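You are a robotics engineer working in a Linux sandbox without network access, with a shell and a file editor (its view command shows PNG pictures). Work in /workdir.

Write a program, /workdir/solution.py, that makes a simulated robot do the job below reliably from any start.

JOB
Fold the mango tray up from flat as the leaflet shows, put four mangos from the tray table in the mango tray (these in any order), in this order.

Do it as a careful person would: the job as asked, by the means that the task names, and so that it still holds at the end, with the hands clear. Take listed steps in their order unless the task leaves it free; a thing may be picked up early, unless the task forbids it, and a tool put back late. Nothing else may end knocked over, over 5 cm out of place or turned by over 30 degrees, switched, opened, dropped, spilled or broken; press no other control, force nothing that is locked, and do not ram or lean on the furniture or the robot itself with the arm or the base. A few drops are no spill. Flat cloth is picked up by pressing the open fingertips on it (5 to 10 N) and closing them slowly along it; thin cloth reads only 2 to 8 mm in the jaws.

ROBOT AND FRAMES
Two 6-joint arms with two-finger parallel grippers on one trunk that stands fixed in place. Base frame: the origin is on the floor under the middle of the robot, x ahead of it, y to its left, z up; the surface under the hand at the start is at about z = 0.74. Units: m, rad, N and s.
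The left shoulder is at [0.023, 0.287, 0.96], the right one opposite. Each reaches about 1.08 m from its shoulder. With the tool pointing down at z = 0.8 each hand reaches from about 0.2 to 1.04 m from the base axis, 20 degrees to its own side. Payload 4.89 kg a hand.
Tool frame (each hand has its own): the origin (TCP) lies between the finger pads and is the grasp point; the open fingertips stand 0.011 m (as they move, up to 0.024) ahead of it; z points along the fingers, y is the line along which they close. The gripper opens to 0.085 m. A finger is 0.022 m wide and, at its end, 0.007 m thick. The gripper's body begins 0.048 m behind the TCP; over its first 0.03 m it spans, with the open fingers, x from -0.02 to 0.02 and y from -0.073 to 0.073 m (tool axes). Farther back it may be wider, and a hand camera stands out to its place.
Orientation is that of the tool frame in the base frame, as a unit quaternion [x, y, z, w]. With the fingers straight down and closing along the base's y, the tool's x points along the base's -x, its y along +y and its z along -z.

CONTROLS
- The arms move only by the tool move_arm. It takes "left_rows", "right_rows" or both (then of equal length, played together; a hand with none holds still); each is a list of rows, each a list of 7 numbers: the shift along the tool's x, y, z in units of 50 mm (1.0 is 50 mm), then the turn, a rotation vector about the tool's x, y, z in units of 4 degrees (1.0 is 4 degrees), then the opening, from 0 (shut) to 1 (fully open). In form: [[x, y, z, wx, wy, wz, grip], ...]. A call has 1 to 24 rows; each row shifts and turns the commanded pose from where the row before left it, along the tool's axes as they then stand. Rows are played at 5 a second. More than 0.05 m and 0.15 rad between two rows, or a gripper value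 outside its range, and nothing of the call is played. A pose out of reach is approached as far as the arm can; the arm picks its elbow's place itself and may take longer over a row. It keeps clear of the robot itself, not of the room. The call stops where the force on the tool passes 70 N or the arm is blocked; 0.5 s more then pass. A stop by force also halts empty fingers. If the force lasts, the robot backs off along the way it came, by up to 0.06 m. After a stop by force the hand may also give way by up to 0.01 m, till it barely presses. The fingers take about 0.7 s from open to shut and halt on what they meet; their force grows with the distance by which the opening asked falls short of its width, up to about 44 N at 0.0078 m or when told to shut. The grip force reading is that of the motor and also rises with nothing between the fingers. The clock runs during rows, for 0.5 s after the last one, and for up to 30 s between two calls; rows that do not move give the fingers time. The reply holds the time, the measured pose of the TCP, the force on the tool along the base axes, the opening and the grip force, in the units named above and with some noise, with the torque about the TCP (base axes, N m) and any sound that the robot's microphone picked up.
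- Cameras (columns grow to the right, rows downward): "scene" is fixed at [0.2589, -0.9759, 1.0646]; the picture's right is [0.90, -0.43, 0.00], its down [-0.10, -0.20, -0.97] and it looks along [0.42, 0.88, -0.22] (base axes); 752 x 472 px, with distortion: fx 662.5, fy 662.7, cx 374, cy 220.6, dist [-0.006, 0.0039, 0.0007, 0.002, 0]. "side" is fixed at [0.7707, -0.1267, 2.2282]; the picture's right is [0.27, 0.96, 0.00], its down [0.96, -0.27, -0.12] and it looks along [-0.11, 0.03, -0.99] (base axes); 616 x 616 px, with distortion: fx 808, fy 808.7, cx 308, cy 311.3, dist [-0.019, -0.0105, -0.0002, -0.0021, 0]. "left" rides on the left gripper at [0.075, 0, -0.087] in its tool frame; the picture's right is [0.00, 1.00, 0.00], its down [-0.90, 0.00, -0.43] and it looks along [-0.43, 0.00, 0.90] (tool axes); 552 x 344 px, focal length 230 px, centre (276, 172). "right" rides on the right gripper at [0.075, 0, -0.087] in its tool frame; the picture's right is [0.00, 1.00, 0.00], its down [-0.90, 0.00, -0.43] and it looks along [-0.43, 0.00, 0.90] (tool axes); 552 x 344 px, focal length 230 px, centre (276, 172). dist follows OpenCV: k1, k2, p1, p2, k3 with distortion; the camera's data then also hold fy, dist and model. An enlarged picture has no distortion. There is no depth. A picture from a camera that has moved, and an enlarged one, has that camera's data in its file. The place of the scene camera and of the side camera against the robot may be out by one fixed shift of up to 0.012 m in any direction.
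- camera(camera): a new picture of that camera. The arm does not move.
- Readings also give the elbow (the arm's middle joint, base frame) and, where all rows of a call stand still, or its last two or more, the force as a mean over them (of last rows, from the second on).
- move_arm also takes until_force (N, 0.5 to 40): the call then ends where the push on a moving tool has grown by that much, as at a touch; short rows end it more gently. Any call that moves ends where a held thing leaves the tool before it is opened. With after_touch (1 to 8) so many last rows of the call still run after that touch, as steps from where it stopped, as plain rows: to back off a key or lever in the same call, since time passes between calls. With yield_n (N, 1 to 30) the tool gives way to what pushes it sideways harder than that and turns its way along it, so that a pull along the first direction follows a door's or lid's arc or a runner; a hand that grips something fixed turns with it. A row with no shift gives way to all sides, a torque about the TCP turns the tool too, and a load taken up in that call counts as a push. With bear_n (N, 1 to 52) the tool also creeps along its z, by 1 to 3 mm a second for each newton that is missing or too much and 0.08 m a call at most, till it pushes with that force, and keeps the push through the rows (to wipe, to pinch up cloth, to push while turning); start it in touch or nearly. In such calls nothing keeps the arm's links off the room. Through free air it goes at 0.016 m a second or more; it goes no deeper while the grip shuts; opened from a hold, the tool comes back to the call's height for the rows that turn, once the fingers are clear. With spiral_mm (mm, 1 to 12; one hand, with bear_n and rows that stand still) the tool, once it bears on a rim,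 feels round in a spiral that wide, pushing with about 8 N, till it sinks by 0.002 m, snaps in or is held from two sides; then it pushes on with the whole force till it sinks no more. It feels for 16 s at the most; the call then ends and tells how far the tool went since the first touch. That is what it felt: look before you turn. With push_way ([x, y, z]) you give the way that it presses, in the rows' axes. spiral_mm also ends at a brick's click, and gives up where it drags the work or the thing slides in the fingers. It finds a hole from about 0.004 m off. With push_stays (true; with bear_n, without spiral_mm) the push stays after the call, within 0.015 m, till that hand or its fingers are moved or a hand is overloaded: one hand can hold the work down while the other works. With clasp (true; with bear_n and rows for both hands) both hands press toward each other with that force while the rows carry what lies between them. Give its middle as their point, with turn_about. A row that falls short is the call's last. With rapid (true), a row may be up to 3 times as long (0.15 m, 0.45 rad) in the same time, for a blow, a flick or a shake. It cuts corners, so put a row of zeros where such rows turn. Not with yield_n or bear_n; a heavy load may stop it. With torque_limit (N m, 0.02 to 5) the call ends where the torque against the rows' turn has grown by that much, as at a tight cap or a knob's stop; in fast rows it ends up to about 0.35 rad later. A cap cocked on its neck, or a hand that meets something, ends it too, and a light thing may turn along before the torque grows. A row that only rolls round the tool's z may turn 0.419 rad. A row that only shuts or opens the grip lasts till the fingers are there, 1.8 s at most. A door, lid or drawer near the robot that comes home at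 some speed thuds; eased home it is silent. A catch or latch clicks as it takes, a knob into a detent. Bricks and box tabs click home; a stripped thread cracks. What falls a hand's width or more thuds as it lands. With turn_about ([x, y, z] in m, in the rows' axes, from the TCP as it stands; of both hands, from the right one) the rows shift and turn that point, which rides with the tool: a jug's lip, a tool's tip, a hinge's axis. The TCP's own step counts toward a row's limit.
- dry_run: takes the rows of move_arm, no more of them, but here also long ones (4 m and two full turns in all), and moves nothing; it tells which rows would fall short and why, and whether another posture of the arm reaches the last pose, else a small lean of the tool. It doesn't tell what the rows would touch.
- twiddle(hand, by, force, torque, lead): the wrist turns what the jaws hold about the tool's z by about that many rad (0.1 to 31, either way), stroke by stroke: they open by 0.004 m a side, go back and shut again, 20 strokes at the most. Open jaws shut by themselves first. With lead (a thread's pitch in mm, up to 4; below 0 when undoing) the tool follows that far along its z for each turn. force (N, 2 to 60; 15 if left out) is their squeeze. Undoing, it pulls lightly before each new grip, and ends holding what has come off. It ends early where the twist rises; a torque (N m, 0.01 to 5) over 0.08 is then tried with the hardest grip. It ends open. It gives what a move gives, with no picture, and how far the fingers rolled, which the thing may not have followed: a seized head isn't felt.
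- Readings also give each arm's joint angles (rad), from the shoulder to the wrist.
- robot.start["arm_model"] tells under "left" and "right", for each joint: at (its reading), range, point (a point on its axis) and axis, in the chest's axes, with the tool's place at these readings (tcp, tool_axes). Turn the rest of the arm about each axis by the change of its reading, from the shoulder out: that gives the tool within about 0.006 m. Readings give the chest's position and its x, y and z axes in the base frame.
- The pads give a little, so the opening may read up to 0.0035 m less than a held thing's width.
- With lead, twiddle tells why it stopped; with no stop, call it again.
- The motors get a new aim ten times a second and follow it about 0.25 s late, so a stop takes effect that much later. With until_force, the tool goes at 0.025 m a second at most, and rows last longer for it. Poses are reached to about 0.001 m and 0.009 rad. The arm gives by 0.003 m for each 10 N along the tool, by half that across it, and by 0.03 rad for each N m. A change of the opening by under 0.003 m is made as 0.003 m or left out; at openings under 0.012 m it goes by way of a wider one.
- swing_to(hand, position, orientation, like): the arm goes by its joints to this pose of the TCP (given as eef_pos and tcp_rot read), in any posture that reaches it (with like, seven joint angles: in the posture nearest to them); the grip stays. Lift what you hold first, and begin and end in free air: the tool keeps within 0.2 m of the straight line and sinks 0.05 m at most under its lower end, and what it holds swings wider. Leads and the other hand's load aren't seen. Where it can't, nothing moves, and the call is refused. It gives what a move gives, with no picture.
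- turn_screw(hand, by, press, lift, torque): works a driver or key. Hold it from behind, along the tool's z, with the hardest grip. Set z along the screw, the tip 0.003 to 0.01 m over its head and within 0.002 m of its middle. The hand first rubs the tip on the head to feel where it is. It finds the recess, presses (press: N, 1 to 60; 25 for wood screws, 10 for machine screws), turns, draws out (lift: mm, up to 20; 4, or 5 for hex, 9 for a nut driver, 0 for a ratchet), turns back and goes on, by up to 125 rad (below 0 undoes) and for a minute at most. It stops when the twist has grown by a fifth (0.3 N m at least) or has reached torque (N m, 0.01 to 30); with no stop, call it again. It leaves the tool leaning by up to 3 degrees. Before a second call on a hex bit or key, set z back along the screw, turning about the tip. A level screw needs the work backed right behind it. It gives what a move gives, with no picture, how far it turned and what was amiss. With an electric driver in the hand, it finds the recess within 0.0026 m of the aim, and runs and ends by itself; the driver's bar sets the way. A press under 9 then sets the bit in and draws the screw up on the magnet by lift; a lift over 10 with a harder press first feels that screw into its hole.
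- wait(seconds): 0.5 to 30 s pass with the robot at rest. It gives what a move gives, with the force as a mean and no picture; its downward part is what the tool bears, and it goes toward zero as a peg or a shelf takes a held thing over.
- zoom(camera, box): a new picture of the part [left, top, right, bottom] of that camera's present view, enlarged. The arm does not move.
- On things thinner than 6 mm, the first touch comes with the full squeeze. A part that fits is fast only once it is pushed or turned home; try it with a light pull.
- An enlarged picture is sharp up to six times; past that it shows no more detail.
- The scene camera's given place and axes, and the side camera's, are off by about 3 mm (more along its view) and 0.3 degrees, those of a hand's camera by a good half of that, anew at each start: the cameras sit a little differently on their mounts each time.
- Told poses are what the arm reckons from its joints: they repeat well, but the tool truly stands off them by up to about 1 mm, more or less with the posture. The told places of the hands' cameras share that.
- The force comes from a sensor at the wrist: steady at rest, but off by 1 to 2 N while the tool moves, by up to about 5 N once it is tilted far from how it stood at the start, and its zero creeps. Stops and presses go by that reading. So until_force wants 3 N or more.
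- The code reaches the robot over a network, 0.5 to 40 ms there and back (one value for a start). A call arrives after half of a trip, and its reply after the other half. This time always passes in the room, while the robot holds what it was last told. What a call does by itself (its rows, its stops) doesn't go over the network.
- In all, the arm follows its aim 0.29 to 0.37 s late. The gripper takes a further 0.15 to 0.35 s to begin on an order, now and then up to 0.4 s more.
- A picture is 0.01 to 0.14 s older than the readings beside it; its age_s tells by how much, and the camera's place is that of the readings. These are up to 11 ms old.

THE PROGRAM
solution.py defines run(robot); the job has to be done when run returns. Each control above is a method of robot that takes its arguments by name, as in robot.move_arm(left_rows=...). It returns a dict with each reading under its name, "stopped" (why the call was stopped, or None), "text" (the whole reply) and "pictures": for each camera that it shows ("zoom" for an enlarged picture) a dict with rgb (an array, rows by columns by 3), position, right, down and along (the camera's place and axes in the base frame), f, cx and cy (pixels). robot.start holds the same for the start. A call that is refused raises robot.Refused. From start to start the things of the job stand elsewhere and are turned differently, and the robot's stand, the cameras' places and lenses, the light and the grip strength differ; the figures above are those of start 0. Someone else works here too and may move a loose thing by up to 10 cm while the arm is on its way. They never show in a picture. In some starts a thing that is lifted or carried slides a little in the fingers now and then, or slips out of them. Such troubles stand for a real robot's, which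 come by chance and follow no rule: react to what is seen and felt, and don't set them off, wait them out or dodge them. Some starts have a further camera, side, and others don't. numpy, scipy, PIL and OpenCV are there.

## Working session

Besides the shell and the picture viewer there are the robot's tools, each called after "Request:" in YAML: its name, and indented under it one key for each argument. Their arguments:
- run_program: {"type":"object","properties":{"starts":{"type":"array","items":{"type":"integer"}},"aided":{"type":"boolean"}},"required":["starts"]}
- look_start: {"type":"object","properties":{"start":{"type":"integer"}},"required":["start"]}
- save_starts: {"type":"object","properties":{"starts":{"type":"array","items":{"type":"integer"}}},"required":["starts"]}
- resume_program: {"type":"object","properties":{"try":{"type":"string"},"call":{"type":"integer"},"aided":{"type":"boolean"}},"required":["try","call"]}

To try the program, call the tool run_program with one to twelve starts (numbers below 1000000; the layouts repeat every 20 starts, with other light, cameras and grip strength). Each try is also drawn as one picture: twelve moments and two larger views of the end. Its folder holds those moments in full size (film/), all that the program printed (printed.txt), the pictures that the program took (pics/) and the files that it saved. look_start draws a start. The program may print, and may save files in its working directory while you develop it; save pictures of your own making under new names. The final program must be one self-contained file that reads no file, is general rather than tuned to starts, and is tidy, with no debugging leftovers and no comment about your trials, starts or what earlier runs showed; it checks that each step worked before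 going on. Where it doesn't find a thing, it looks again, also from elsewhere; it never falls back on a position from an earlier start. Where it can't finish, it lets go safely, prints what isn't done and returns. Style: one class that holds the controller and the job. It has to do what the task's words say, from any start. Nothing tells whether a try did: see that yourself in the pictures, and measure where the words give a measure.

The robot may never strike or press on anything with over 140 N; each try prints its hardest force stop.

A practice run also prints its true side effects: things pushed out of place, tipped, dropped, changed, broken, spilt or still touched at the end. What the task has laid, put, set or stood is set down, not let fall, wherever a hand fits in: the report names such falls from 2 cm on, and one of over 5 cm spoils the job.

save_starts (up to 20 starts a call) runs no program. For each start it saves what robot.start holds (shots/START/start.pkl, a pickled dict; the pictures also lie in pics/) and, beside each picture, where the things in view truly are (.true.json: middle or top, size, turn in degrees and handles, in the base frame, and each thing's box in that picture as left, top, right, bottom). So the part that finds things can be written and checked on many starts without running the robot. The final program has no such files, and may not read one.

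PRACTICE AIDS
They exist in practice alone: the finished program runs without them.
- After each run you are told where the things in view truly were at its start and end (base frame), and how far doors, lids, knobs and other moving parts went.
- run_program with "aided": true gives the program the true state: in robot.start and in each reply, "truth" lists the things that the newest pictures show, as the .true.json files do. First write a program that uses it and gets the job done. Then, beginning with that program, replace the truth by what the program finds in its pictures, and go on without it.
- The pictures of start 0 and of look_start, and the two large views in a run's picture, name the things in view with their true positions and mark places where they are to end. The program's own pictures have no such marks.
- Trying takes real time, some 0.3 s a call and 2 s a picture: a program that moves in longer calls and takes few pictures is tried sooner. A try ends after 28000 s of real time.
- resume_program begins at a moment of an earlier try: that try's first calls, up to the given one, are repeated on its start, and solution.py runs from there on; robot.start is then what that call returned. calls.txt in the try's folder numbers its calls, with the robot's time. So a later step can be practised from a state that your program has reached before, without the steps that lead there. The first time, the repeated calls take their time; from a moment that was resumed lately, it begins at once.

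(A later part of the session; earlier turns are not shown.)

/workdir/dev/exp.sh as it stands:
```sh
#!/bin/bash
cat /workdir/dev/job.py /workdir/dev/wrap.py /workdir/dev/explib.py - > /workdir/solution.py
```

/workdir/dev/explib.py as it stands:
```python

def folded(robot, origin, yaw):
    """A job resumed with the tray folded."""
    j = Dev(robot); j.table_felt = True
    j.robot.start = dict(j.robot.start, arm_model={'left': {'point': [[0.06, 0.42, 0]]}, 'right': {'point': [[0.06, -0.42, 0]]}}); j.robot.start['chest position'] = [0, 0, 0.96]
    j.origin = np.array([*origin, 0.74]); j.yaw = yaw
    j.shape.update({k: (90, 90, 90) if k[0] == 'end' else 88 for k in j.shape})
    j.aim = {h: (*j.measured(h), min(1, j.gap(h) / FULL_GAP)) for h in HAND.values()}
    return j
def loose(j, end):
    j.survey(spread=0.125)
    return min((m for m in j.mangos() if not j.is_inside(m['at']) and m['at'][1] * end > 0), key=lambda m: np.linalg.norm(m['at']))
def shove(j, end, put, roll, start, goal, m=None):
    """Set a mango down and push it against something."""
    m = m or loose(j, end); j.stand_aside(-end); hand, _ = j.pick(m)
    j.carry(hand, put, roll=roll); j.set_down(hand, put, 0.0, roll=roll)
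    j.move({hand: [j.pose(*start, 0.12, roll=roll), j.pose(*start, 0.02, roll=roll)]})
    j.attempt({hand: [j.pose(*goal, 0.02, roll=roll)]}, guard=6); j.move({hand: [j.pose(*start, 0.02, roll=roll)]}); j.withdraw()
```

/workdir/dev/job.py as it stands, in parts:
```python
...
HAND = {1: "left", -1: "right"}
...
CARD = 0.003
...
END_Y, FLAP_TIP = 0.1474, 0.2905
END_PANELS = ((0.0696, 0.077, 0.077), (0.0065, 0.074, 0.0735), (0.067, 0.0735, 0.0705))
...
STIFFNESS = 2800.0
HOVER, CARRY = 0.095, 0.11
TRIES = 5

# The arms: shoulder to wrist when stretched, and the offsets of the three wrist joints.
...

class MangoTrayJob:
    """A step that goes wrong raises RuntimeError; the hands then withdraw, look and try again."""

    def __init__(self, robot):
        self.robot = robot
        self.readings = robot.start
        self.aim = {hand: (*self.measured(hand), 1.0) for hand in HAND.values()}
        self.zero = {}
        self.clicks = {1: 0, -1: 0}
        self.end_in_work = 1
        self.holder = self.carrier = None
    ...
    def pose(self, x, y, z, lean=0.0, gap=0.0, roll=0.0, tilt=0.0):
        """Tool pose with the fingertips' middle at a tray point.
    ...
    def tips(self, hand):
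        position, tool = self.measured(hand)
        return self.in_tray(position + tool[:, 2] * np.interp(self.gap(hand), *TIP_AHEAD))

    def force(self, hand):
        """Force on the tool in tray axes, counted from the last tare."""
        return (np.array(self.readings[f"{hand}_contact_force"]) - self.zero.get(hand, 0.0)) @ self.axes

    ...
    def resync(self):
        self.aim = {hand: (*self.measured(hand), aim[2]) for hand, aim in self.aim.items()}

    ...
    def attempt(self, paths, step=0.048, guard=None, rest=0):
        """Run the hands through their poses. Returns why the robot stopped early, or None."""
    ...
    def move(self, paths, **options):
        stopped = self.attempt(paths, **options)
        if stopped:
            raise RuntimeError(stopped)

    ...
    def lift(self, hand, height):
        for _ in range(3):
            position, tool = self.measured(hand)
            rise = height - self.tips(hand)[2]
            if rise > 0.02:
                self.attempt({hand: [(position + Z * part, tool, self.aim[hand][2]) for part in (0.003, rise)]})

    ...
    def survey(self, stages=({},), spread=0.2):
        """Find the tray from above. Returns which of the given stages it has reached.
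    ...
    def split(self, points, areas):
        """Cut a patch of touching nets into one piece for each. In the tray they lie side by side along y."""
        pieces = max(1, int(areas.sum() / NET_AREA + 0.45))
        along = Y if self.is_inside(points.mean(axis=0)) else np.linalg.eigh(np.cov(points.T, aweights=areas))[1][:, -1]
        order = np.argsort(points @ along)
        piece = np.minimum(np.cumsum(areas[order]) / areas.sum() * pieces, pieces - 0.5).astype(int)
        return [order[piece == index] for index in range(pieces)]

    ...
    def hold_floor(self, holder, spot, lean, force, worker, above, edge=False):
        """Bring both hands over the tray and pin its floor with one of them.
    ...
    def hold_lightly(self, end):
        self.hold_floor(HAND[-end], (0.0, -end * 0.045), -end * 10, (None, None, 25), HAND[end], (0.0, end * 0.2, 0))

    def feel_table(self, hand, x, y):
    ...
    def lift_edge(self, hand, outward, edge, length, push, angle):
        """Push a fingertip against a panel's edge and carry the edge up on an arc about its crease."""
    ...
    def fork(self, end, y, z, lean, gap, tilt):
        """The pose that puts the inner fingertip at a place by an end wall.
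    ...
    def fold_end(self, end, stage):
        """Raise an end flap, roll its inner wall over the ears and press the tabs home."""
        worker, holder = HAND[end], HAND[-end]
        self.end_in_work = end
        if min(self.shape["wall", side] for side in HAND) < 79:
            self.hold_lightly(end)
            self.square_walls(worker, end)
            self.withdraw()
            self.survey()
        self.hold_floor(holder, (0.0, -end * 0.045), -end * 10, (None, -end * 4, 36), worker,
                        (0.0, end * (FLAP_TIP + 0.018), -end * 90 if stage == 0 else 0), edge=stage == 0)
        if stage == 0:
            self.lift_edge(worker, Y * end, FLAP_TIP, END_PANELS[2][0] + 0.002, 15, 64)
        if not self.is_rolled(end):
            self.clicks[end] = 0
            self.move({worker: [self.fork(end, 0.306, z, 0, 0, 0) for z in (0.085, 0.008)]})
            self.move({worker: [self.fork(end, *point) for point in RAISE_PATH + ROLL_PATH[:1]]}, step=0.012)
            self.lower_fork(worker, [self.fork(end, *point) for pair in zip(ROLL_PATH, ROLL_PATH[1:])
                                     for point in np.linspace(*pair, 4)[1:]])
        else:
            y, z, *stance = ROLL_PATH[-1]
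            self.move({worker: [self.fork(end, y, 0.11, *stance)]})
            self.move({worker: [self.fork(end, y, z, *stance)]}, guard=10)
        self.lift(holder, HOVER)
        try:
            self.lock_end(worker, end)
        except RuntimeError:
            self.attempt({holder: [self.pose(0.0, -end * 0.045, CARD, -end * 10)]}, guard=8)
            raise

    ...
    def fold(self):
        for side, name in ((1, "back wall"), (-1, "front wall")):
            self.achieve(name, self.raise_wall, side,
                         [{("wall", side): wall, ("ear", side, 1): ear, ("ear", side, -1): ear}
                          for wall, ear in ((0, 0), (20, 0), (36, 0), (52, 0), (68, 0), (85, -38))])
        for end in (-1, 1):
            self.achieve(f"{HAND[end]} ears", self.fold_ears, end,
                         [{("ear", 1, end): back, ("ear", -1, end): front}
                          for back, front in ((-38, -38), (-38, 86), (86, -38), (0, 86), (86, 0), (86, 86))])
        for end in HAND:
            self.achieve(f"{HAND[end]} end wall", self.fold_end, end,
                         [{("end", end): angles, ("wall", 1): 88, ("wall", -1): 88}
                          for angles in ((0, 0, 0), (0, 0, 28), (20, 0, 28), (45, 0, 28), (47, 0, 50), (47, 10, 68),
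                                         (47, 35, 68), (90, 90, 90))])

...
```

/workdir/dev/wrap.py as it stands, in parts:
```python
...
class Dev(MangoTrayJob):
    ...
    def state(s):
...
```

```bash
cd /workdir; sed -n 8,42p runs/049_start25/log.txt | grep -v "  fit" | cut -c1-150; sed -n 45,83p runs/049_start25/log.txt | grep -v "  fit" | cut -c1-150
```

```text
raise_wall #3 t2 1 0
hold_floor #3 t2 right (-0.035, -0.025) -30 (-8, None, 38) left (0.164, -0.015, 0)
  #4 t5 move_ n8 L[162 -15  95] F[0 0 0] g0.0/21 R[-35 -24  97] F[-2  1 -2] g0.0/15 
  look #6 ()
  confirm bw=0 fw=0 lbe=0 low=0 m[ -98 -373   25]@-1 m[ 20 381  25]@-54 m[-288 -292   25]@-40 m[239 345  25]@-41 rbe=0 rfe=0 riw=0 row=0 rwt=0 tray[0 
  #7 t8 move_ n2 L[165 -15  25] F[0 0 0] g0.0/20 r[-34 -20  97] F[-2  0 -1] g0.0/16 
  #8 t11 move_ n16 L[165 -15  -1] F[0 0 1] g0.0/20 r[-34 -20  97] F[-2  0 -1] g0.0/15 STOP stopped in row 11 (left hand): the force on the tool change
  #9 t16 move_ n3 L[165 -15   3] F[0 0 0] g0.0/20 R[-35 -25   9] F[-2  0 -1] g0.0/16 
  #10 t17 move_ n4 L[164 -15   0] F[0 0 0] g0.0/20 R[-35 -25   4] F[-7  2 24] g0.0/15 
  #11 t19 move_ n2 L[164 -15   0] F[-1  1  3] g0.0/20 R[-35 -25   4] F[-9  3 31] g0.0/15 
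  #12 t20 move_ n1 l[164 -15   0] F[-1  1  3] g0.0/20 R[-35 -25   4] F[-12   2  38] g0.0/14 
  #13 t21 move_ n1 l[164 -15   0] F[-1  1  3] g0.0/20 R[-35 -25   4] F[-8  2 37] g0.0/15 
lift_edge #13 t21 left [1. 0. 0.] 0.14500000000000002 0.0685 22 76
  #14 t22 move_ n4 L[157 -15   0] F[ 9 -2  2] g0.0/16 r[-35 -25   4] F[-8  2 37] g0.0/15 
  #15 t24 move_ n2 L[157 -15   0] F[18 -2  0] g0.0/16 r[-35 -25   4] F[-9  2 38] g0.0/14 
  #16 t24 move_ n1 L[156 -15   0] F[21 -4  1] g0.0/16 r[-35 -25   4] F[-9  2 38] g0.0/15 
  #17 t29 move_ n21 L[110 -14  88] F[0 0 0] g0.0/20 r[-35 -24   4] F[-9  2 37] g0.0/15 
  #18 t31 move_ n4 L[158  60  14] F[0 0 0] g0.0/20 r[-35 -25   4] F[-9  4 37] g0.0/14 
  #19 t35 move_ n17 L[38 61 29] F[ 7  7 33] g0.0/17 r[-35 -25   4] F[-7  4 36] g0.0/14 
  #20 t36 move_ n1 L[34 60 20] F[ 1  7 27] g0.0/16 r[-35 -25   4] F[-7  4 36] g0.0/15 
  #21 t38 move_ n8 L[126  60  60] F[0 0 0] g0.0/20 r[-35 -25   4] F[-9  4 38] g0.0/14 
withdraw #21 t38
  #22 t40 move_ n3 L[126  61 150] F[0 1 0] g0.0/20 r[-35 -25   4] F[-8  4 38] g0.0/15 
  #23 t41 move_ n4 l[127  61 149] F[0 0 0] g0.0/20 R[-35 -25 150] F[1 1 0] g0.0/15 
  #24 t44 move_ n6 L[ 52 198 296] F[0 0 0] g0.0/20 R[-122 -163  296] F[2 0 1] g0.0/15 
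  look #26 ()
SURVEY #26 t44 stage 5 walls 86,0 o[706.  71.]/26.0 bw=84 lbe=-37 lfe=0 liw=-0 low=0 lwt=-0 m[ 21 378  25]@-54 m[-100 -376   25]@-1 m[-290 -293   25]@
raise_wall #26 t44 -1 0
hold_floor #26 t44 right (0.035, -0.025) -30 (8, None, 38) left (-0.164, -0.015, 0)
  #27 t47 move_ n9 L[-167  -14   95] F[0 0 0] g0.0/20 R[ 35 -25  95] F[ 0  0 -1] g0.0/15 
  look #29 ()
  confirm bw=84 fw=0 lbe=-37 lfe=0 low=0 m[ 27 381  25]@-55 m[-102 -372   25]@-2 m[-291 -287   25]@-41 m[245 341  25]@-42 rbe=-37 rfe=0 riw=-0 row=0 r
  #30 t52 move_ n3 L[-164  -15    3] F[0 0 0] g0.0/20 R[ 35 -25   9] F[1 1 0] g0.0/16 
  #31 t54 move_ n4 L[-164  -15    0] F[1 0 4] g0.0/20 R[ 35 -25   4] F[-8  0 21] g0.0/14 
  #32 t55 move_ n2 l[-164  -15    0] F[1 0 4] g0.0/21 R[ 36 -25   4] F[ 4  1 28] g0.0/14 
  #33 t56 move_ n1 l[-164  -15    0] F[1 1 4] g0.0/20 R[ 36 -25   4] F[ 6  2 33] g0.0/15 
  #34 t57 move_ n1 l[-164  -15    0] F[1 1 4] g0.0/20 R[ 35 -25   4] F[ 8  2 36] g0.0/15 
lift_edge #34 t57 left [-1. -0. -0.] 0.14500000000000002 0.0685 22 76
  #35 t58 move_ n4 L[-155  -15    0] F[-6  1  6] g0.0/16 r[ 36 -25   4] F[ 8  1 36] g0.0/14 
  #36 t59 move_ n2 L[-155  -15    0] F[-20  -1   6] g0.0/16 r[ 35 -25   4] F[ 9  2 35] g0.0/15 
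  #37 t60 move_ n1 L[-155  -15    0] F[-20  -2   3] g0.0/16 r[ 35 -25   4] F[ 9  2 35] g0.0/15 
  #38 t61 move_ n1 L[-155  -15    0] F[-23   0   2] g0.0/16 r[ 36 -25   4] F[ 9  1 35] g0.0/15 
  #39 t66 move_ n21 L[-110  -15   91] F[0 0 0] g0.0/20 r[ 35 -25   4] F[ 8  2 36] g0.0/15 
  #40 t68 move_ n4 L[-158   60   14] F[0 0 1] g0.0/21 r[ 35 -25   4] F[ 8  2 36] g0.0/14 
  #41 t72 move_ n17 L[-34  60  20] F[-13   5  23] g0.0/16 r[ 34 -25   4] F[10  2 34] g0.0/15 
  #42 t74 move_ n8 L[-125   60   60] F[0 0 0] g0.0/20 r[ 34 -25   4] F[ 7  1 36] g0.0/14 
withdraw #42 t74
  #43 t75 move_ n3 L[-125   61  149] F[0 0 0] g0.0/20 r[ 34 -25   4] F[ 5  1 36] g0.0/15 
  #44 t77 move_ n4 l[-124   60  149] F[0 0 0] g0.0/20 R[ 35 -25 150] F[1 0 0] g0.0/15 
  #45 t79 move_ n7 L[ 55 197 294] F[1 0 1] g0.0/20 R[-125 -162  296] F[ 1 -1  1] g0.0/15 
  look #47 ()
SURVEY #47 t79 stage 5 walls 86,82 o[706.  71.]/26.0 bw=84 fw=83 lbe=-37 lfe=-36 liw=-0 low=0 lwt=-0 m[ 21 378  25]@-54 m[-101 -375   25]@-1 m[-291 -2
   mangos [ 19 379]@-54 s0.88 c9 [-285 -296]@-46 s1.00 c122 [ -98 -376]@-5 s0.98 c47 [239 338]@-34 s0.96 c120
```

```bash
cd /workdir; cat > dev/e10.py <<'E'
def truly(j):
    j.robot.camera(camera='scene')
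    t = [x for x in j.robot.truth if x['name'] == 'mango tray'][0]
    j.origin = np.array([*t['centre'][:2], 0.74]); j.yaw = t['yaw'] % 180 - 90
def run(robot):
    j = folded(robot, (0.710, 0.073), 25.9); w, h = 'left', 'right'
    j.confirm_tray = lambda: None; j.mangos = lambda: []
    for lean, y in ((10, .045), (20, .04), (28, .03), (10, .045), (20, .04), (28, .03), (10, .045), (20, .04), (28, .03)):
        j.resync(); j.lift(w, 0.095); j.lift(h, 0.095); truly(j)
        try:
            j.hold_floor(h, (0.0, -y), -lean, (None, -4, 36), w, (0.0, 0.303, 0))
            j.move({w: [j.fork(1, 0.303, 0.008, 0, 0, 0)]})
            before = j.tips(h)
            stop = j.attempt({w: [j.fork(1, *p) for p in ((0.2865, 0.011, 5, 0, 0), (0.2745, 0.027, 12, 0, 0))]}, step=0.012)
            print(lean, 'TRIP' if stop else 'ok', np.round(1000 * (j.tips(h) - before), 1), j.force(h), [x for x in j.state().split() if 'liw' in x])
            j.attempt({w: [j.fork(1, 0.31, 0.02, 0, 0, 0)]})
        except RuntimeError as e: print(lean, 'err', e)
E
dev/exp.sh < dev/e10.py
```

```text
(no output)
```

Request:
resume_program:
  try: "049_start25"
  call: 103
  aided: true

```text
start 25: the program ran to its end; ended at 281 s after 73 calls; force stops 2, the hardest at 70 N; side effects: none; picture: runs/052_start25/film.png
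truly, at the start (base frame, m): mango tray middle [0.706, 0.069, 0.741], turned -64.0 degrees; mango middle [0.78, -0.311, 0.765], turned 25.0 degrees; mango tray inside top [0.709, 0.071, 0.743], turned -64.0 degrees; mango middle [0.573, -0.32, 0.765], turned -14.0 degrees; mango middle [0.559, 0.42, 0.765], turned -28.0 degrees; mango middle [0.772, 0.482, 0.765], turned -15.0 degrees; mango tray right front ear middle [0.685, -0.14, 0.741], turned to 0.0 degrees (shut 90.0, open 0.0); mango tray left inner wall middle [0.594, 0.302, 0.741], turned to 0.0 degrees (shut 90.0, open 0.0); mango tray left wall top middle [0.61, 0.268, 0.741], turned to 0.0 degrees (shut 90.0, open 0.0); mango tray left outer wall middle [0.626, 0.234, 0.741], turned to 0.0 degrees (shut 90.0, open 0.0); mango tray front wall middle [0.606, 0.021, 0.741], turned to 0.0 degrees (shut 90.0, open 0.0); mango tray right outer wall middle [0.785, -0.095, 0.741], turned to 0.0 degrees (shut 90.0, open 0.0); mango tray left front ear middle [0.529, 0.184, 0.741], turned to 0.0 degrees (shut 90.0, open 0.0); mango tray right wall top middle [0.802, -0.129, 0.741], turned to 0.0 degrees (shut 90.0, open 0.0); mango tray right inner wall middle [0.818, -0.163, 0.741], turned to 0.0 degrees (shut 90.0, open 0.0); mango tray left back ear middle [0.726, 0.279, 0.741], turned to 0.0 degrees (shut 90.0, open 0.0)
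truly, at the end (base frame, m): mango tray middle [0.717, 0.064, 0.741], turned -63.0 degrees; mango middle [0.78, -0.311, 0.765], turned 25.0 degrees; mango tray inside top [0.721, 0.066, 0.743], turned -63.0 degrees; mango middle [0.573, -0.32, 0.765], turned -14.0 degrees; mango middle [0.559, 0.42, 0.765], turned -28.0 degrees; mango middle [0.772, 0.482, 0.765], turned -15.0 degrees; mango tray back wall middle [0.789, 0.1, 0.776], turned to 84.4 degrees (shut 90.0, open 0.0); mango tray front wall middle [0.644, 0.028, 0.776], turned to 82.2 degrees (shut 90.0, open 0.0); mango tray left inner wall middle [0.603, 0.293, 0.755], turned to 22.0 degrees (shut 90.0, open 0.0); mango tray right back ear middle [0.823, -0.047, 0.778], turned to 85.8 degrees (shut 90.0, open 0.0); mango tray right front ear middle [0.742, -0.089, 0.779], turned to 84.5 degrees (shut 90.0, open 0.0); mango tray left wall top middle [0.618, 0.262, 0.742], turned to 1.1 degrees (shut 90.0, open 0.0); mango tray left outer wall middle [0.635, 0.228, 0.742], turned to 0.2 degrees (shut 90.0, open 0.0); mango tray right outer wall middle [0.799, -0.099, 0.742], turned to 0.1 degrees (shut 90.0, open 0.0); mango tray left front ear middle [0.609, 0.177, 0.779], turned to 82.7 degrees (shut 90.0, open 0.0); mango tray left back ear middle [0.691, 0.218, 0.778], turned to 83.9 degrees (shut 90.0, open 0.0)
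truly, parts that move: mango tray right front ear turns from 90 (shut) to 0 (open) degrees: 0 at the start, 0 to 85 on the way, 84.5 at the end; mango tray left inner wall turns from 90 (shut) to 0 (open) degrees: 0 at the start, 0 to 38.5 on the way, 22 at the end; mango tray left wall top turns from 90 (shut) to 0 (open) degrees: 0 at the start, -0.5 to 7.5 on the way, 1.1 at the end; mango tray left outer wall turns from 90 (shut) to 0 (open) degrees: 0 at the start, 0 to 3.1 on the way, 0.2 at the end; mango tray front wall turns from 90 (shut) to 0 (open) degrees: 0 at the start, 0 to 82.4 on the way, 82.2 at the end; mango tray right outer wall turns from 90 (shut) to 0 (open) degrees: 0 at the start, 0 to 0.2 on the way, 0.1 at the end; mango tray left front ear turns from 90 (shut) to 0 (open) degrees: 0 at the start, 0 to 83 on the way, 82.7 at the end; mango tray right wall top turns from 90 (shut) to 0 (open) degrees: 0 at the start, 0 to 0.2 on the way, 0.1 at the end
10 err the right hand fell short of its aim
20 ok [ 2.3 -2.3  0.1] [-5.1 -8.1 32.6] ['liw=21']
28 err the right hand fell short of its aim
10 TRIP [ 1.2 -1.6  0.7] [ 0.1 -3.4  7.1] ['liw=22']
20 ok [ 1.1 -1.3 -0.2] [-6.7 -6.2 35.3] ['liw=22']
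28 err the right hand fell short of its aim
10 TRIP [ 1.4 -1.6  1.1] [-0.8 -0.9  4.9] ['liw=22']
20 ok [ 0.4 -0.7 -0.2] [-6.9 -5.3 33.7] ['liw=22']
28 err the right hand fell short of its aim
```

```bash
cd /workdir; cut -c1-200 runs/052_start25/log.txt | head -42
```

```text
  #1 t186 move_ n3 L[ -1 301  94] F[0 0 0] g0.0/20 r[  2 -46   3] F[-8 -3 31] g0.0/16 
  #2 t187 move_ n3 l[  1 300  95] F[0 0 0] g0.0/20 R[  1 -43  78] F[-1  1 -1] g0.0/15 
hold_floor #3 t187 right (0.0, -0.045) -10 (None, -4, 36) left (0.0, 0.303, 0)
  #4 t189 move_ n2 L[  0 303  95] F[0 0 0] g0.0/20 R[ -2 -43  78] F[ 0  1 -1] g0.0/15 
!! hold_floor: the right hand fell short of its aim
    bw=84 fw=82 lbe=84 lfe=83 liw=21 low=0 lwt=-0 m[ 19 380  25]@-54 m[-103 -374   25]@-1 m[-293 -291   25]@-40 m[237 343  25]@-41 rbe=86 rfe=85 row=0 tray[0 0 1] yaw0.0 tilt0
hold_floor #6 t189 right (0.0, -0.04) -20 (None, -4, 36) left (0.0, 0.303, 0)
  #7 t191 move_ n3 L[ -1 302  96] F[0 0 0] g0.0/20 R[  1 -40  95] F[-1  1 -1] g0.0/14 
  #8 t195 move_ n3 l[ -1 302  96] F[0 0 0] g0.0/20 R[  0 -40   9] F[-1  0 -1] g0.0/15 
  #9 t196 move_ n4 l[ -1 303  96] F[0 0 0] g0.0/21 R[  0 -40   3] F[-9  2 21] g0.0/15 
  #10 t198 move_ n2 l[ -1 303  96] F[0 0 0] g0.0/20 R[  0 -40   3] F[-9 -1 29] g0.0/14 
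  #11 t198 move_ n1 l[ -1 303  96] F[0 0 0] g0.0/20 R[  0 -40   3] F[-12  -4  33] g0.0/15 
  #12 t199 move_ n1 l[ -1 303  96] F[0 0 0] g0.0/20 R[  0 -40   3] F[-13  -4  35] g0.0/14 
  #13 t201 move_ n2 L[  1 303   8] F[0 0 0] g0.0/20 r[  0 -40   3] F[-13  -4  35] g0.0/15 
  #14 t203 move_ n4 L[  1 275  27] F[0 2 0] g0.0/20 r[  2 -42   3] F[-5 -8 33] g0.0/15 
  #15 t204 move_ n2 L[  0 309  20] F[0 0 0] g0.0/20 r[  2 -42   3] F[-5 -8 33] g0.0/15 
  #16 t205 move_ n3 L[  1 310  95] F[0 0 0] g0.0/20 r[  2 -42   3] F[-5 -8 33] g0.0/15 
  #17 t207 move_ n3 l[  1 309  94] F[ 0  0 -1] g0.0/20 R[  0 -38  77] F[-1  0  0] g0.0/15 
hold_floor #18 t207 right (0.0, -0.03) -28 (None, -4, 36) left (0.0, 0.303, 0)
  #19 t209 move_ n2 L[  1 303  95] F[0 0 0] g0.0/20 R[ -2 -26  78] F[ 0  0 -1] g0.0/15 
!! hold_floor: the right hand fell short of its aim
    bw=84 fw=82 lbe=84 lfe=83 liw=22 low=0 lwt=1 m[ 17 382  25]@-54 m[-105 -372   25]@-1 m[-295 -289   25]@-40 m[236 344  25]@-41 rbe=86 rfe=85 row=0 tray[0 0 1] yaw0.0 tilt0
hold_floor #21 t209 right (0.0, -0.045) -10 (None, -4, 36) left (0.0, 0.303, 0)
  #22 t210 move_ n4 L[  0 304  95] F[0 0 0] g0.0/20 R[  0 -45  95] F[0 0 0] g0.0/15 
  #23 t215 move_ n3 l[  0 304  95] F[0 0 0] g0.0/20 R[  0 -45   8] F[-1  0  0] g0.0/14 
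  #24 t216 move_ n4 l[ -1 304  96] F[0 0 0] g0.0/20 R[  0 -45   3] F[-6  0 19] g0.0/15 
  #25 t217 move_ n2 l[ -1 304  96] F[0 0 0] g0.0/20 R[  0 -45   3] F[-9 -2 29] g0.0/16 
  #26 t218 move_ n1 l[ -1 304  96] F[0 0 0] g0.0/20 R[  0 -45   3] F[-12  -5  33] g0.0/16 
  #27 t219 move_ n1 l[ -1 304  96] F[0 0 0] g0.0/20 R[  0 -45   3] F[-9 -3 35] g0.0/16 
  #28 t221 move_ n2 L[  0 302   8] F[0 0 0] g0.0/20 r[  0 -45   3] F[-9 -4 35] g0.0/16 
  #29 t222 move_ n4 L[  1 294  12] F[0 0 0] g0.0/20 r[  1 -46   4] F[ 0 -3  7] g0.0/15 STOP stopped in row 4 (right hand): the force on the tool passed its limit at 70 N (the reading
  #30 t223 move_ n1 L[  0 310  20] F[0 0 0] g0.0/20 r[  1 -46   4] F[1 0 3] g0.0/15 
  #31 t224 move_ n3 L[  0 310  94] F[0 0 0] g0.0/20 r[  0 -46   4] F[ 1 -1  3] g0.0/15 
  #32 t226 move_ n3 l[  0 310  94] F[0 0 0] g0.0/20 R[  0 -46  93] F[ 0  0 -1] g0.0/15 
hold_floor #33 t226 right (0.0, -0.04) -20 (None, -4, 36) left (0.0, 0.303, 0)
  #34 t228 move_ n3 L[  0 303  94] F[ 0  0 -1] g0.0/20 R[  0 -40  94] F[0 0 0] g0.0/15 
  #35 t232 move_ n3 l[  0 303  94] F[ 0  0 -1] g0.0/20 R[  0 -40   8] F[ 0  0 -1] g0.0/15 
  #36 t234 move_ n4 l[ -1 303  95] F[0 0 0] g0.0/21 R[  0 -40   4] F[-6  2 20] g0.0/15 
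  #37 t235 move_ n2 l[ -1 303  96] F[0 0 0] g0.0/20 R[  0 -40   3] F[-9 -3 29] g0.0/15 
  #38 t236 move_ n1 l[ -1 303  96] F[0 0 0] g0.0/20 R[  0 -40   3] F[-10  -3  33] g0.0/15 
  #39 t237 move_ n1 l[ -1 303  96] F[0 0 0] g0.0/20 R[  0 -40   3] F[-11  -3  35] g0.0/15 
  #40 t239 move_ n2 L[  0 303   9] F[ 0 -1  2] g0.0/20 r[  0 -40   3] F[-11  -3  35] g0.0/15 
```

```bash
cd /workdir; python3 - <<'E'
s=open('dev/e10.py').read()
s=s.replace("((10, .045), (20, .04), (28, .03), (10, .045), (20, .04), (28, .03), (10, .045), (20, .04), (28, .03))","((20, .04), (10, .03), (20, .045), (20, .035), (20, .04), (10, .03), (20, .045), (20, .035), (10, .04), (26, .035), (20, .04), (26, .035))")
s=s.replace("j.resync(); j.lift(w, 0.095); j.lift(h, 0.095); truly(j)","j.lift(w, 0.095); j.lift(h, 0.095); j.resync(); truly(j)").replace("0.2865, 0.011","0.283, 0.011").replace("0.2745, 0.027","0.274, 0.024")
open('dev/e10.py','w').write(s)
E
dev/exp.sh < dev/e10.py
```

```text
(no output)
```

Request:
resume_program:
  try: "049_start25"
  call: 103
  aided: true

```text
start 25: the program ran to its end; ended at 399 s after 143 calls; force stops 5, the hardest at 70 N; side effects: shop tray is still touched; picture: runs/053_start25/film.png
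truly, at the start (base frame, m): mango tray middle [0.706, 0.069, 0.741], turned -64.0 degrees; mango middle [0.78, -0.311, 0.765], turned 25.0 degrees; mango tray inside top [0.709, 0.071, 0.743], turned -64.0 degrees; mango middle [0.573, -0.32, 0.765], turned -14.0 degrees; mango middle [0.559, 0.42, 0.765], turned -28.0 degrees; mango middle [0.772, 0.482, 0.765], turned -15.0 degrees; mango tray right front ear middle [0.685, -0.14, 0.741], turned to 0.0 degrees (shut 90.0, open 0.0); mango tray left inner wall middle [0.594, 0.302, 0.741], turned to 0.0 degrees (shut 90.0, open 0.0); mango tray left wall top middle [0.61, 0.268, 0.741], turned to 0.0 degrees (shut 90.0, open 0.0); mango tray left outer wall middle [0.626, 0.234, 0.741], turned to 0.0 degrees (shut 90.0, open 0.0); mango tray front wall middle [0.606, 0.021, 0.741], turned to 0.0 degrees (shut 90.0, open 0.0); mango tray right outer wall middle [0.785, -0.095, 0.741], turned to 0.0 degrees (shut 90.0, open 0.0); mango tray left front ear middle [0.529, 0.184, 0.741], turned to 0.0 degrees (shut 90.0, open 0.0); mango tray right wall top middle [0.802, -0.129, 0.741], turned to 0.0 degrees (shut 90.0, open 0.0); mango tray right inner wall middle [0.818, -0.163, 0.741], turned to 0.0 degrees (shut 90.0, open 0.0); mango tray left back ear middle [0.726, 0.279, 0.741], turned to 0.0 degrees (shut 90.0, open 0.0)
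truly, at the end (base frame, m): mango tray middle [0.751, 0.042, 0.741], turned -62.0 degrees; mango middle [0.78, -0.311, 0.765], turned 25.0 degrees; mango tray inside top [0.754, 0.044, 0.743], turned -62.0 degrees; mango middle [0.573, -0.32, 0.765], turned -14.0 degrees; mango middle [0.559, 0.42, 0.765], turned -28.0 degrees; mango middle [0.772, 0.482, 0.765], turned -15.0 degrees; mango tray left inner wall middle [0.631, 0.268, 0.756], turned to 22.0 degrees (shut 90.0, open 0.0); mango tray back wall middle [0.821, 0.08, 0.776], turned to 84.2 degrees (shut 90.0, open 0.0); mango tray front wall middle [0.679, 0.004, 0.776], turned to 82.0 degrees (shut 90.0, open 0.0); mango tray left wall top middle [0.647, 0.238, 0.742], turned to 1.1 degrees (shut 90.0, open 0.0); mango tray right back ear middle [0.86, -0.067, 0.778], turned to 85.0 degrees (shut 90.0, open 0.0); mango tray right front ear middle [0.779, -0.111, 0.779], turned to 83.7 degrees (shut 90.0, open 0.0); mango tray left outer wall middle [0.665, 0.204, 0.742], turned to 0.3 degrees (shut 90.0, open 0.0); mango tray right outer wall middle [0.836, -0.119, 0.742], turned to 0.1 degrees (shut 90.0, open 0.0); mango tray left front ear middle [0.639, 0.153, 0.779], turned to 82.2 degrees (shut 90.0, open 0.0); mango tray left back ear middle [0.721, 0.195, 0.778], turned to 83.4 degrees (shut 90.0, open 0.0)
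truly, parts that move: mango tray right front ear turns from 90 (shut) to 0 (open) degrees: 0 at the start, 0 to 85 on the way, 83.7 at the end; mango tray left inner wall turns from 90 (shut) to 0 (open) degrees: 0 at the start, 0 to 38.1 on the way, 22 at the end; mango tray left wall top turns from 90 (shut) to 0 (open) degrees: 0 at the start, -0.5 to 7.2 on the way, 1.1 at the end; mango tray left outer wall turns from 90 (shut) to 0 (open) degrees: 0 at the start, 0 to 3.4 on the way, 0.3 at the end; mango tray front wall turns from 90 (shut) to 0 (open) degrees: 0 at the start, 0 to 82.4 on the way, 82 at the end; mango tray right outer wall turns from 90 (shut) to 0 (open) degrees: 0 at the start, 0 to 0.2 on the way, 0.1 at the end; mango tray left front ear turns from 90 (shut) to 0 (open) degrees: 0 at the start, 0 to 83 on the way, 82.2 at the end; mango tray right wall top turns from 90 (shut) to 0 (open) degrees: 0 at the start, 0 to 0.2 on the way, 0 at the end
20 TRIP [ 2.7 -3.6  1.3] [-1.3 -0.6  4.3] ['liw=21']
10 TRIP [ 2.3 -1.2  0.8] [-0.5 -0.3  3.1] ['liw=22']
20 ok [ 2.4 -1.8  0.1] [-5.5 -6.9 32.9] ['liw=22']
20 ok [ 2.4 -2.5  0.2] [-4.2 -8.7 32.9] ['liw=22']
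20 ok [ 2.3 -2.7  0.2] [-4.7 -6.2 32.5] ['liw=22']
10 TRIP [ 0.7 -2.7  0.3] [-0.1 -5.   9.6] ['liw=22']
20 TRIP [ 2.5 -2.8  1.2] [-0.8 -0.3  3.1] ['liw=22']
20 ok [ 2.3 -2.1 -0. ] [-4.4 -7.5 32.1] ['liw=22']
10 ok [ 1.9 -2.  -0. ] [-5.9 -7.4 31.8] ['liw=22']
26 ok [ 1.6 -1.8  0.1] [-6.2 -8.  32.8] ['liw=22']
20 TRIP [ 2.  -2.6  1. ] [-0.2 -0.4  3.8] ['liw=22']
26 ok [ 1.6 -1.9  0.1] [-5.1 -6.8 33.5] ['liw=22']
```

```bash
cd /workdir; python3 - <<'E'
s=open('dev/job.py').read()
def rep(a,b):
    global s
    assert s.count(a)==1,(a,s.count(a)); s=s.replace(a,b)
rep("HOVER, CARRY = 0.095, 0.11\n","HOVER, CARRY = 0.095, 0.11\nPIN_Y, PIN_LEAN = 0.035, 26.0\n")
rep("""        self.hold_floor(HAND[-end], (0.0, -end * 0.045), -end * 10, (None, None, 25), HAND[end], (0.0, end * 0.2, 0))
""","""        self.hold_floor(HAND[-end], (0.0, -end * PIN_Y), -end * PIN_LEAN, (None, None, 25),
                        HAND[end], (0.0, end * 0.2, 0))
""")
rep("self.hold_floor(holder, (0.0, -end * 0.045), -end * 10, (None, -end * 4, 36), worker,","self.hold_floor(holder, (0.0, -end * PIN_Y), -end * PIN_LEAN, (None, -end * 4, 36), worker,")
rep("self.pose(0.0, -end * 0.045, CARD, -end * 10)","self.pose(0.0, -end * PIN_Y, CARD, -end * PIN_LEAN)")
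rep("""            self.lift_edge(worker, Y * end, FLAP_TIP, END_PANELS[2][0] + 0.002, 15, 64)
""","""            self.lift_edge(worker, Y * end, FLAP_TIP, END_PANELS[2][0] + 0.002, 15, 64)
        elif stage in (2, 3):
            self.move({worker: [self.pose(0.0, end * y, z) for y, z in FLATTEN_PATH]}, step=0.02)
""")
rep("""                          for angles in ((0, 0, 0), (0, 0, 28), (20, 0, 28), (45, 0, 28), (47, 0, 50), (47, 10, 68),
                                         (47, 35, 68), (90, 90, 90))])""","""                          for angles in ((0, 0, 0), (0, 0, 28), (0, 0, 58), (20, 0, 28), (45, 0, 28), (47, 0, 50),
                                         (47, 10, 68), (47, 35, 68), (90, 90, 90))])""")
rep("""

class MangoTrayJob:""","""# A flap that stands too steep for this is first pressed back, along a path of (y, z).
FLATTEN_PATH = ((0.232, 0.1), (0.238, 0.045), (0.262, 0.009), (0.262, 0.009), (0.262, 0.09))


class MangoTrayJob:""")
open('dev/job.py','w').write(s)
E
sed -n 40,54p dev/job.py
cat > dev/e11.py <<'E'
def run(robot):
    j = folded(robot, (0.735, 0.045), 27.0)
    j.shape.update({('end', 1): (0, 0, 58), ('end', -1): (0, 0, 0), ('wall', 1): 86, ('wall', -1): 82})
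    j.shape.update({k: 86 for k in j.shape if k[0] == 'ear'})
    base = j.achieve; first = [1]
    def achieve(name, step, which, stages):
        if 'end wall' not in name: return
        if which == 1:
            stage = j.survey(stages)
            base(name, lambda w, s: step(w, stage if first and first.pop() else s), which, stages)
        else: base(name, step, which, stages)
    j.achieve = achieve; j.fold()
E
dev/exp.sh < dev/e11.py
```

```text
# The arms: shoulder to wrist when stretched, and the offsets of the three wrist joints.
ARM_LENGTH, WRIST_ASIDE, WRIST_AHEAD, WRIST_BEHIND = 0.817, 0.127, 0.1, 0.242

# The inner fingertip's path at an end wall as (y, z, lean, gap, tilt). The shut fingers go under the
# flap and raise it. Then the jaws fork it: the inner finger rolls the inner wall over and down, while
# the outer one keeps the outer wall upright. The tilt brings the palm's edge over the wall's top.
RAISE_PATH = ((0.296, 0.008, 14, 0, 0), (0.27, 0.035, 20, 0, 0), (0.248, 0.056, 25, 0, 0), (0.228, 0.078, 28, 0, 0))
ROLL_PATH = ((0.205, 0.094, 40, 0.072, 0), (0.165, 0.098, 42, 0.072, 0), (0.124, 0.1, 42, 0.07, 0),
             (0.105, 0.0925, 32, 0.061, 0), (0.1004, 0.078, 20, 0.056, 8), (0.1013, 0.063, 10, 0.05, 16),
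             (0.1062, 0.0485, 0, 0.044, 24), (0.1157, 0.034, 0, 0.0345, 24), (0.118, 0.02, 0, 0.032, 24))
# A flap that stands too steep for this is first pressed back, along a path of (y, z).
FLATTEN_PATH = ((0.232, 0.1), (0.238, 0.045), (0.262, 0.009), (0.262, 0.009), (0.262, 0.09))
```

Request:
resume_program:
  try: "049_start25"
  call: 177
  aided: true

```text
start 25: the program crashed; ended at 512 s after 110 calls; force stops 3, the hardest at 70 N; side effects: none; picture: runs/054_start25/film.png
truly, at the start (base frame, m): mango tray middle [0.706, 0.069, 0.741], turned -64.0 degrees; mango middle [0.78, -0.311, 0.765], turned 25.0 degrees; mango tray inside top [0.709, 0.071, 0.743], turned -64.0 degrees; mango middle [0.573, -0.32, 0.765], turned -14.0 degrees; mango middle [0.559, 0.42, 0.765], turned -28.0 degrees; mango middle [0.772, 0.482, 0.765], turned -15.0 degrees; mango tray right front ear middle [0.685, -0.14, 0.741], turned to 0.0 degrees (shut 90.0, open 0.0); mango tray left inner wall middle [0.594, 0.302, 0.741], turned to 0.0 degrees (shut 90.0, open 0.0); mango tray left wall top middle [0.61, 0.268, 0.741], turned to 0.0 degrees (shut 90.0, open 0.0); mango tray left outer wall middle [0.626, 0.234, 0.741], turned to 0.0 degrees (shut 90.0, open 0.0); mango tray front wall middle [0.606, 0.021, 0.741], turned to 0.0 degrees (shut 90.0, open 0.0); mango tray right outer wall middle [0.785, -0.095, 0.741], turned to 0.0 degrees (shut 90.0, open 0.0); mango tray left front ear middle [0.529, 0.184, 0.741], turned to 0.0 degrees (shut 90.0, open 0.0); mango tray right wall top middle [0.802, -0.129, 0.741], turned to 0.0 degrees (shut 90.0, open 0.0); mango tray right inner wall middle [0.818, -0.163, 0.741], turned to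 0.0 degrees (shut 90.0, open 0.0); mango tray left back ear middle [0.726, 0.279, 0.741], turned to 0.0 degrees (shut 90.0, open 0.0)
truly, at the end (base frame, m): mango tray middle [0.779, 0.007, 0.741], turned -57.0 degrees; mango middle [0.78, -0.311, 0.765], turned 25.0 degrees; mango tray inside top [0.782, 0.009, 0.743], turned -57.0 degrees; mango middle [0.573, -0.32, 0.765], turned -14.0 degrees; mango middle [0.559, 0.42, 0.765], turned -28.0 degrees; mango middle [0.772, 0.482, 0.765], turned -15.0 degrees; mango tray left back ear middle [0.733, 0.167, 0.778], turned to 65.4 degrees (shut 90.0, open 0.0); mango tray right front ear middle [0.82, -0.145, 0.781], turned to 82.8 degrees (shut 90.0, open 0.0); mango tray left inner wall middle [0.643, 0.216, 0.765], turned to 42.6 degrees (shut 90.0, open 0.0); mango tray left front ear middle [0.657, 0.105, 0.781], turned to 83.1 degrees (shut 90.0, open 0.0); mango tray front wall middle [0.709, -0.039, 0.776], turned to 79.2 degrees (shut 90.0, open 0.0); mango tray left outer wall middle [0.679, 0.16, 0.742], turned to 0.2 degrees (shut 90.0, open 0.0); mango tray left wall top middle [0.658, 0.192, 0.742], turned to -0.6 degrees (shut 90.0, open 0.0); mango tray right back ear middle [0.898, -0.093, 0.779], turned to 84.2 degrees (shut 90.0, open 0.0); mango tray back wall middle [0.846, 0.051, 0.776], turned to 83.4 degrees (shut 90.0, open 0.0); mango tray right outer wall middle [0.879, -0.147, 0.742], turned to 0.1 degrees (shut 90.0, open 0.0)
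truly, parts that move: mango tray right front ear turns from 90 (shut) to 0 (open) degrees: 0 at the start, 0 to 85 on the way, 82.8 at the end; mango tray left inner wall turns from 90 (shut) to 0 (open) degrees: 0 at the start, 0 to 60 on the way, 42.6 at the end; mango tray left wall top turns from 90 (shut) to 0 (open) degrees: 0 at the start, -2.5 to 1.4 on the way, -0.6 at the end; mango tray left outer wall turns from 90 (shut) to 0 (open) degrees: 0 at the start, 0 to 3.3 on the way, 0.2 at the end; mango tray front wall turns from 90 (shut) to 0 (open) degrees: 0 at the start, 0 to 82.4 on the way, 79.2 at the end; mango tray right outer wall turns from 90 (shut) to 0 (open) degrees: 0 at the start, 0 to 0.5 on the way, 0.1 at the end; mango tray left front ear turns from 90 (shut) to 0 (open) degrees: 0 at the start, 0 to 91 on the way, 83.1 at the end; mango tray right wall top turns from 90 (shut) to 0 (open) degrees: 0 at the start, 0 to 0.2 on the way, -0 at the end
Folding the left end wall: the end wall is not between the jaws.
Folding the left end wall: the end wall is not between the jaws.
Folding the left end wall: the end wall is not between the jaws.
Folding the left end wall: the end wall is not between the jaws.
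Folding the left end wall: the end wall is not between the jaws.
Traceback (most recent call last):
  File "solution.py", line 1085, in run
    j.achieve = achieve; j.fold()
                         ~~~~~~^^
  File "solution.py", line 963, in fold
    self.achieve(f"{HAND[end]} end wall", self.fold_end, end,
    ~~~~~~~~~~~~^^^^^^^^^^^^^^^^^^^^^^^^^^^^^^^^^^^^^^^^^^^^^
  File "solution.py", line 1083, in achieve
    base(name, lambda w, s: step(w, stage if first and first.pop() else s), which, stages)
    ~~~~^^^^^^^^^^^^^^^^^^^^^^^^^^^^^^^^^^^^^^^^^^^^^^^^^^^^^^^^^^^^^^^^^^^^^^^^^^^^^^^^^^
  File "solution.py", line 951, in achieve
    raise RuntimeError(f"the {name} could not be folded")
RuntimeError: the left end wall could not be folded
```

```bash
cd /workdir; grep -v "  fit" runs/054_start25/log.txt | cut -c1-170 | awk '/^lock_end/{print; skip=1; next} /^(withdraw|!!)/{skip=0} !skip || /click/' | head -70
```

```text
  #1 t310 move_ n6 L[ 55 196 297] F[-1  0 -1] g0.0/20 R[-126 -160  296] F[ 0  0 -1] g0.0/15 
  look #3 ()
SURVEY #3 t310 stage 2 walls 86,82 o[734.  47.]/26.9 bw=84 fw=81 lbe=84 lfe=83 liw=60 low=0 lwt=-0 m[ 12 412  25]@-55 m[-121 -340   25]@-2 m[-310 -255   25]@-41 m[230 371
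   mangos [-299 -260]@-63 s0.85 c123 [-118 -341]@-6 s0.98 c20 [230 369]@-33 s0.96 c127 [ 19 404]@-112 s0.58 c22
make_room #3 t310
fold_end #3 t310 1 2
hold_floor #3 t310 right (0.0, -0.035) -26.0 (None, -4, 36) left (0.0, 0.3085, 0)
  #4 t314 move_ n7 L[  0 309  96] F[0 0 0] g0.0/19 R[ -1 -36  93] F[-2  0 -1] g0.0/15 
  look #6 ()
  confirm bw=84 fw=81 lbe=84 lfe=83 liw=60 low=0 lwt=-0 m[ 16 411  25]@-55 m[-125 -340   25]@-2 m[-313 -253   25]@-41 m[233 368  25]@-42 rbe=85 rfe=84 row=0 tray[-2 -1  1
  #7 t318 move_ n3 l[  3 309  96] F[0 0 0] g0.0/20 R[  1 -35  10] F[-2  1 -1] g0.0/15 
  #8 t320 move_ n4 l[  2 309  96] F[0 0 0] g0.0/20 R[  1 -35   4] F[-6  2 20] g0.0/15 
  #9 t321 move_ n2 l[  2 309  96] F[0 0 0] g0.0/20 R[  1 -35   4] F[-10  -2  29] g0.0/15 
  #10 t322 move_ n1 l[  2 309  96] F[0 0 0] g0.0/20 R[  1 -35   4] F[-11  -2  33] g0.0/15 
  #11 t323 move_ n1 l[  2 309  96] F[0 0 0] g0.0/20 R[  1 -35   4] F[-11  -4  35] g0.0/14 
  #12 t327 move_ n16 L[ -1 262  91] F[ 0  0 -1] g0.0/19 r[  1 -35   4] F[-10  -4  34] g0.0/15 
  #13 t328 move_ n3 L[ -1 307   9] F[0 0 0] g0.0/20 r[  1 -35   4] F[-11  -4  35] g0.0/14 
  #14 t331 move_ n14 L[-18 234  73] F[7 5 3] g72.8/2 r[  1 -35   4] F[-10  -4  34] g0.0/14 
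lower_fork #14 t331 left
  #15 t338 move_ n24 L[-21 134  21] F[-1  1  4] g31.6/0 r[  1 -35   4] F[-9 -3 34] g0.0/15 
  #16 t339 move_ n3 l[-20 134  19] F[1 0 1] g31.6/0 R[  1 -35  95] F[0 0 0] g0.0/15 
lock_end #16 t339 left 1
!! lock_end: the end wall is not between the jaws
    bw=84 fw=81 lbe=81 lfe=91 liw=56 low=2 lwt=-0 m[ 16 411  25]@-55 m[-125 -340   25]@-2 m[-313 -253   25]@-41 m[233 368  25]@-42 rbe=85 rfe=84 row=0 tray[  7 -10   1] y
  #19 t345 move_ n2 l[-20 134  18] F[1 0 2] g2.8/21 R[  0 -35   5] F[0 0 3] g0.0/15 
put_back #19 t345
withdraw #19 t345
  #20 t347 move_ n3 L[-20 134  20] F[1 0 1] g44.8/0 r[  0 -35   5] F[0 0 3] g0.0/15 
  #21 t348 move_ n4 L[-20 134 151] F[1 0 1] g44.8/0 r[  0 -35   5] F[0 0 3] g0.0/15 
  #22 t350 move_ n4 l[-19 134 150] F[1 0 1] g44.8/0 R[  1 -35 150] F[-1  0  0] g0.0/15 
  #23 t352 move_ n6 L[ 57 197 297] F[0 0 0] g0.0/21 R[-127 -160  296] F[ 2 -1  1] g0.0/15 
  look #25 ()
SURVEY #25 t352 stage 2 walls 88,82 o[745.  45.]/28.6 bw=84 fw=81 lbe=81 lfe=83 liw=56 low=2 lwt=-0 m[ 16 418  25]@-57 m[-140 -329   25]@-4 m[-326 -238   25]@-43 m[233 37
   mangos [-317 -244]@-58 s0.89 c132 [-137 -330]@-8 s0.98 c21 [232 369]@-35 s0.96 c130 [ 22 411]@-111 s0.61 c29
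make_room #25 t352
fold_end #25 t352 1 2
hold_floor #25 t352 right (0.0, -0.035) -26.0 (None, -4, 36) left (0.0, 0.3085, 0)
  #26 t355 move_ n7 L[  1 308  94] F[0 0 0] g0.0/21 R[ -1 -35  95] F[ 0 -1  0] g0.0/15 
  look #28 ()
  confirm bw=84 fw=81 lbe=81 lfe=83 liw=56 low=2 lwt=-0 m[ 19 417  25]@-57 m[-142 -329   25]@-4 m[-327 -237   25]@-43 m[236 368  25]@-44 rbe=85 rfe=84 row=0 tray[-1 -3  1
  #29 t360 move_ n3 l[  4 307  94] F[0 0 0] g0.0/21 R[  0 -35   9] F[0 0 0] g0.0/15 
  #30 t361 move_ n4 l[  4 307  94] F[0 0 0] g0.0/21 R[  1 -35   4] F[-6 -1 18] g0.0/15 
  #31 t362 move_ n2 l[  3 307  95] F[0 0 0] g0.0/21 R[  1 -35   3] F[-9 -1 29] g0.0/15 
  #32 t363 move_ n1 l[  3 307  95] F[0 0 0] g0.0/21 R[  1 -36   3] F[-13  -3  34] g0.0/15 
  #33 t364 move_ n1 l[  3 307  95] F[0 0 0] g0.0/22 R[  1 -35   3] F[-12  -5  36] g0.0/15 
  #34 t368 move_ n16 L[  0 262  92] F[0 0 0] g0.0/21 r[  1 -35   3] F[-12  -4  35] g0.0/15 
  #35 t370 move_ n3 L[ -1 306   9] F[1 0 0] g0.0/20 r[  1 -35   3] F[-9 -4 35] g0.0/15 
  #36 t373 move_ n14 L[-20 232  72] F[0 1 1] g72.0/0 r[  1 -35   3] F[-9 -4 35] g0.0/15 
lower_fork #36 t373 left
  #37 t379 move_ n24 L[-20 134  22] F[-2  0  5] g32.0/1 r[  1 -35   3] F[-8 -4 34] g0.0/15 
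  #38 t380 move_ n3 l[-19 134  20] F[1 0 1] g32.0/0 R[  1 -35  95] F[-1  0  0] g0.0/15 
lock_end #38 t380 left 1
!! lock_end: the end wall is not between the jaws
    bw=84 fw=80 lbe=78 lfe=90 liw=41 low=0 lwt=-1 m[ 19 417  25]@-57 m[-142 -329   25]@-4 m[-327 -237   25]@-43 m[236 368  25]@-44 rbe=85 rfe=84 row=0 tray[  5 -12   2] y
  #41 t387 move_ n2 l[-20 134  19] F[2 0 1] g2.8/21 R[  0 -35   5] F[-2  0  3] g0.0/15 
put_back #41 t387
withdraw #41 t387
  #42 t388 move_ n3 L[-19 134  21] F[1 0 1] g44.8/0 r[  0 -35   5] F[-1  0  3] g0.0/15 
  #43 t390 move_ n4 L[-19 134 151] F[ 2 -1  1] g44.8/0 r[  0 -35   5] F[-1  0  2] g0.0/15 
  #44 t392 move_ n4 l[-19 133 150] F[ 2 -1  1] g44.8/0 R[  1 -35 150] F[ 0  0 -1] g0.0/15 
  #45 t394 move_ n6 L[ 63 193 297] F[1 0 0] g0.0/18 R[-132 -155  296] F[1 0 1] g0.0/15 
  look #47 ()
SURVEY #47 t394 stage 1 walls 88,82 o[756.  37.]/29.3 bw=84 fw=80 lbe=78 lfe=83 liw=41 low=0 lwt=-1 m[ 16 431  25]@-57 m[-149 -315   25]@-4 m[-334 -222   25]@-43 m[232 38
   mangos [-322 -230]@-71 s0.79 c139 [-146 -316]@-8 s0.98 c19 [232 378]@-35 s0.96 c135 [ 26 419]@58 s0.46 c39
make_room #47 t394
fold_end #47 t394 1 1
hold_floor #47 t394 right (0.0, -0.035) -26.0 (None, -4, 36) left (0.0, 0.3085, 0)
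  #48 t397 move_ n7 L[ -1 310  96] F[1 0 0] g0.0/18 R[ -1 -35  95] F[0 0 0] g0.0/15 
  look #50 ()
  confirm bw=84 fw=80 lbe=78 lfe=83 liw=41 low=0 lwt=-1 m[ 19 431  25]@-58 m[-151 -313   25]@-5 m[-335 -219   25]@-44 m[235 380  25]@-45 rbe=85 rfe=84 row=0 tray[0 3 1] y
```

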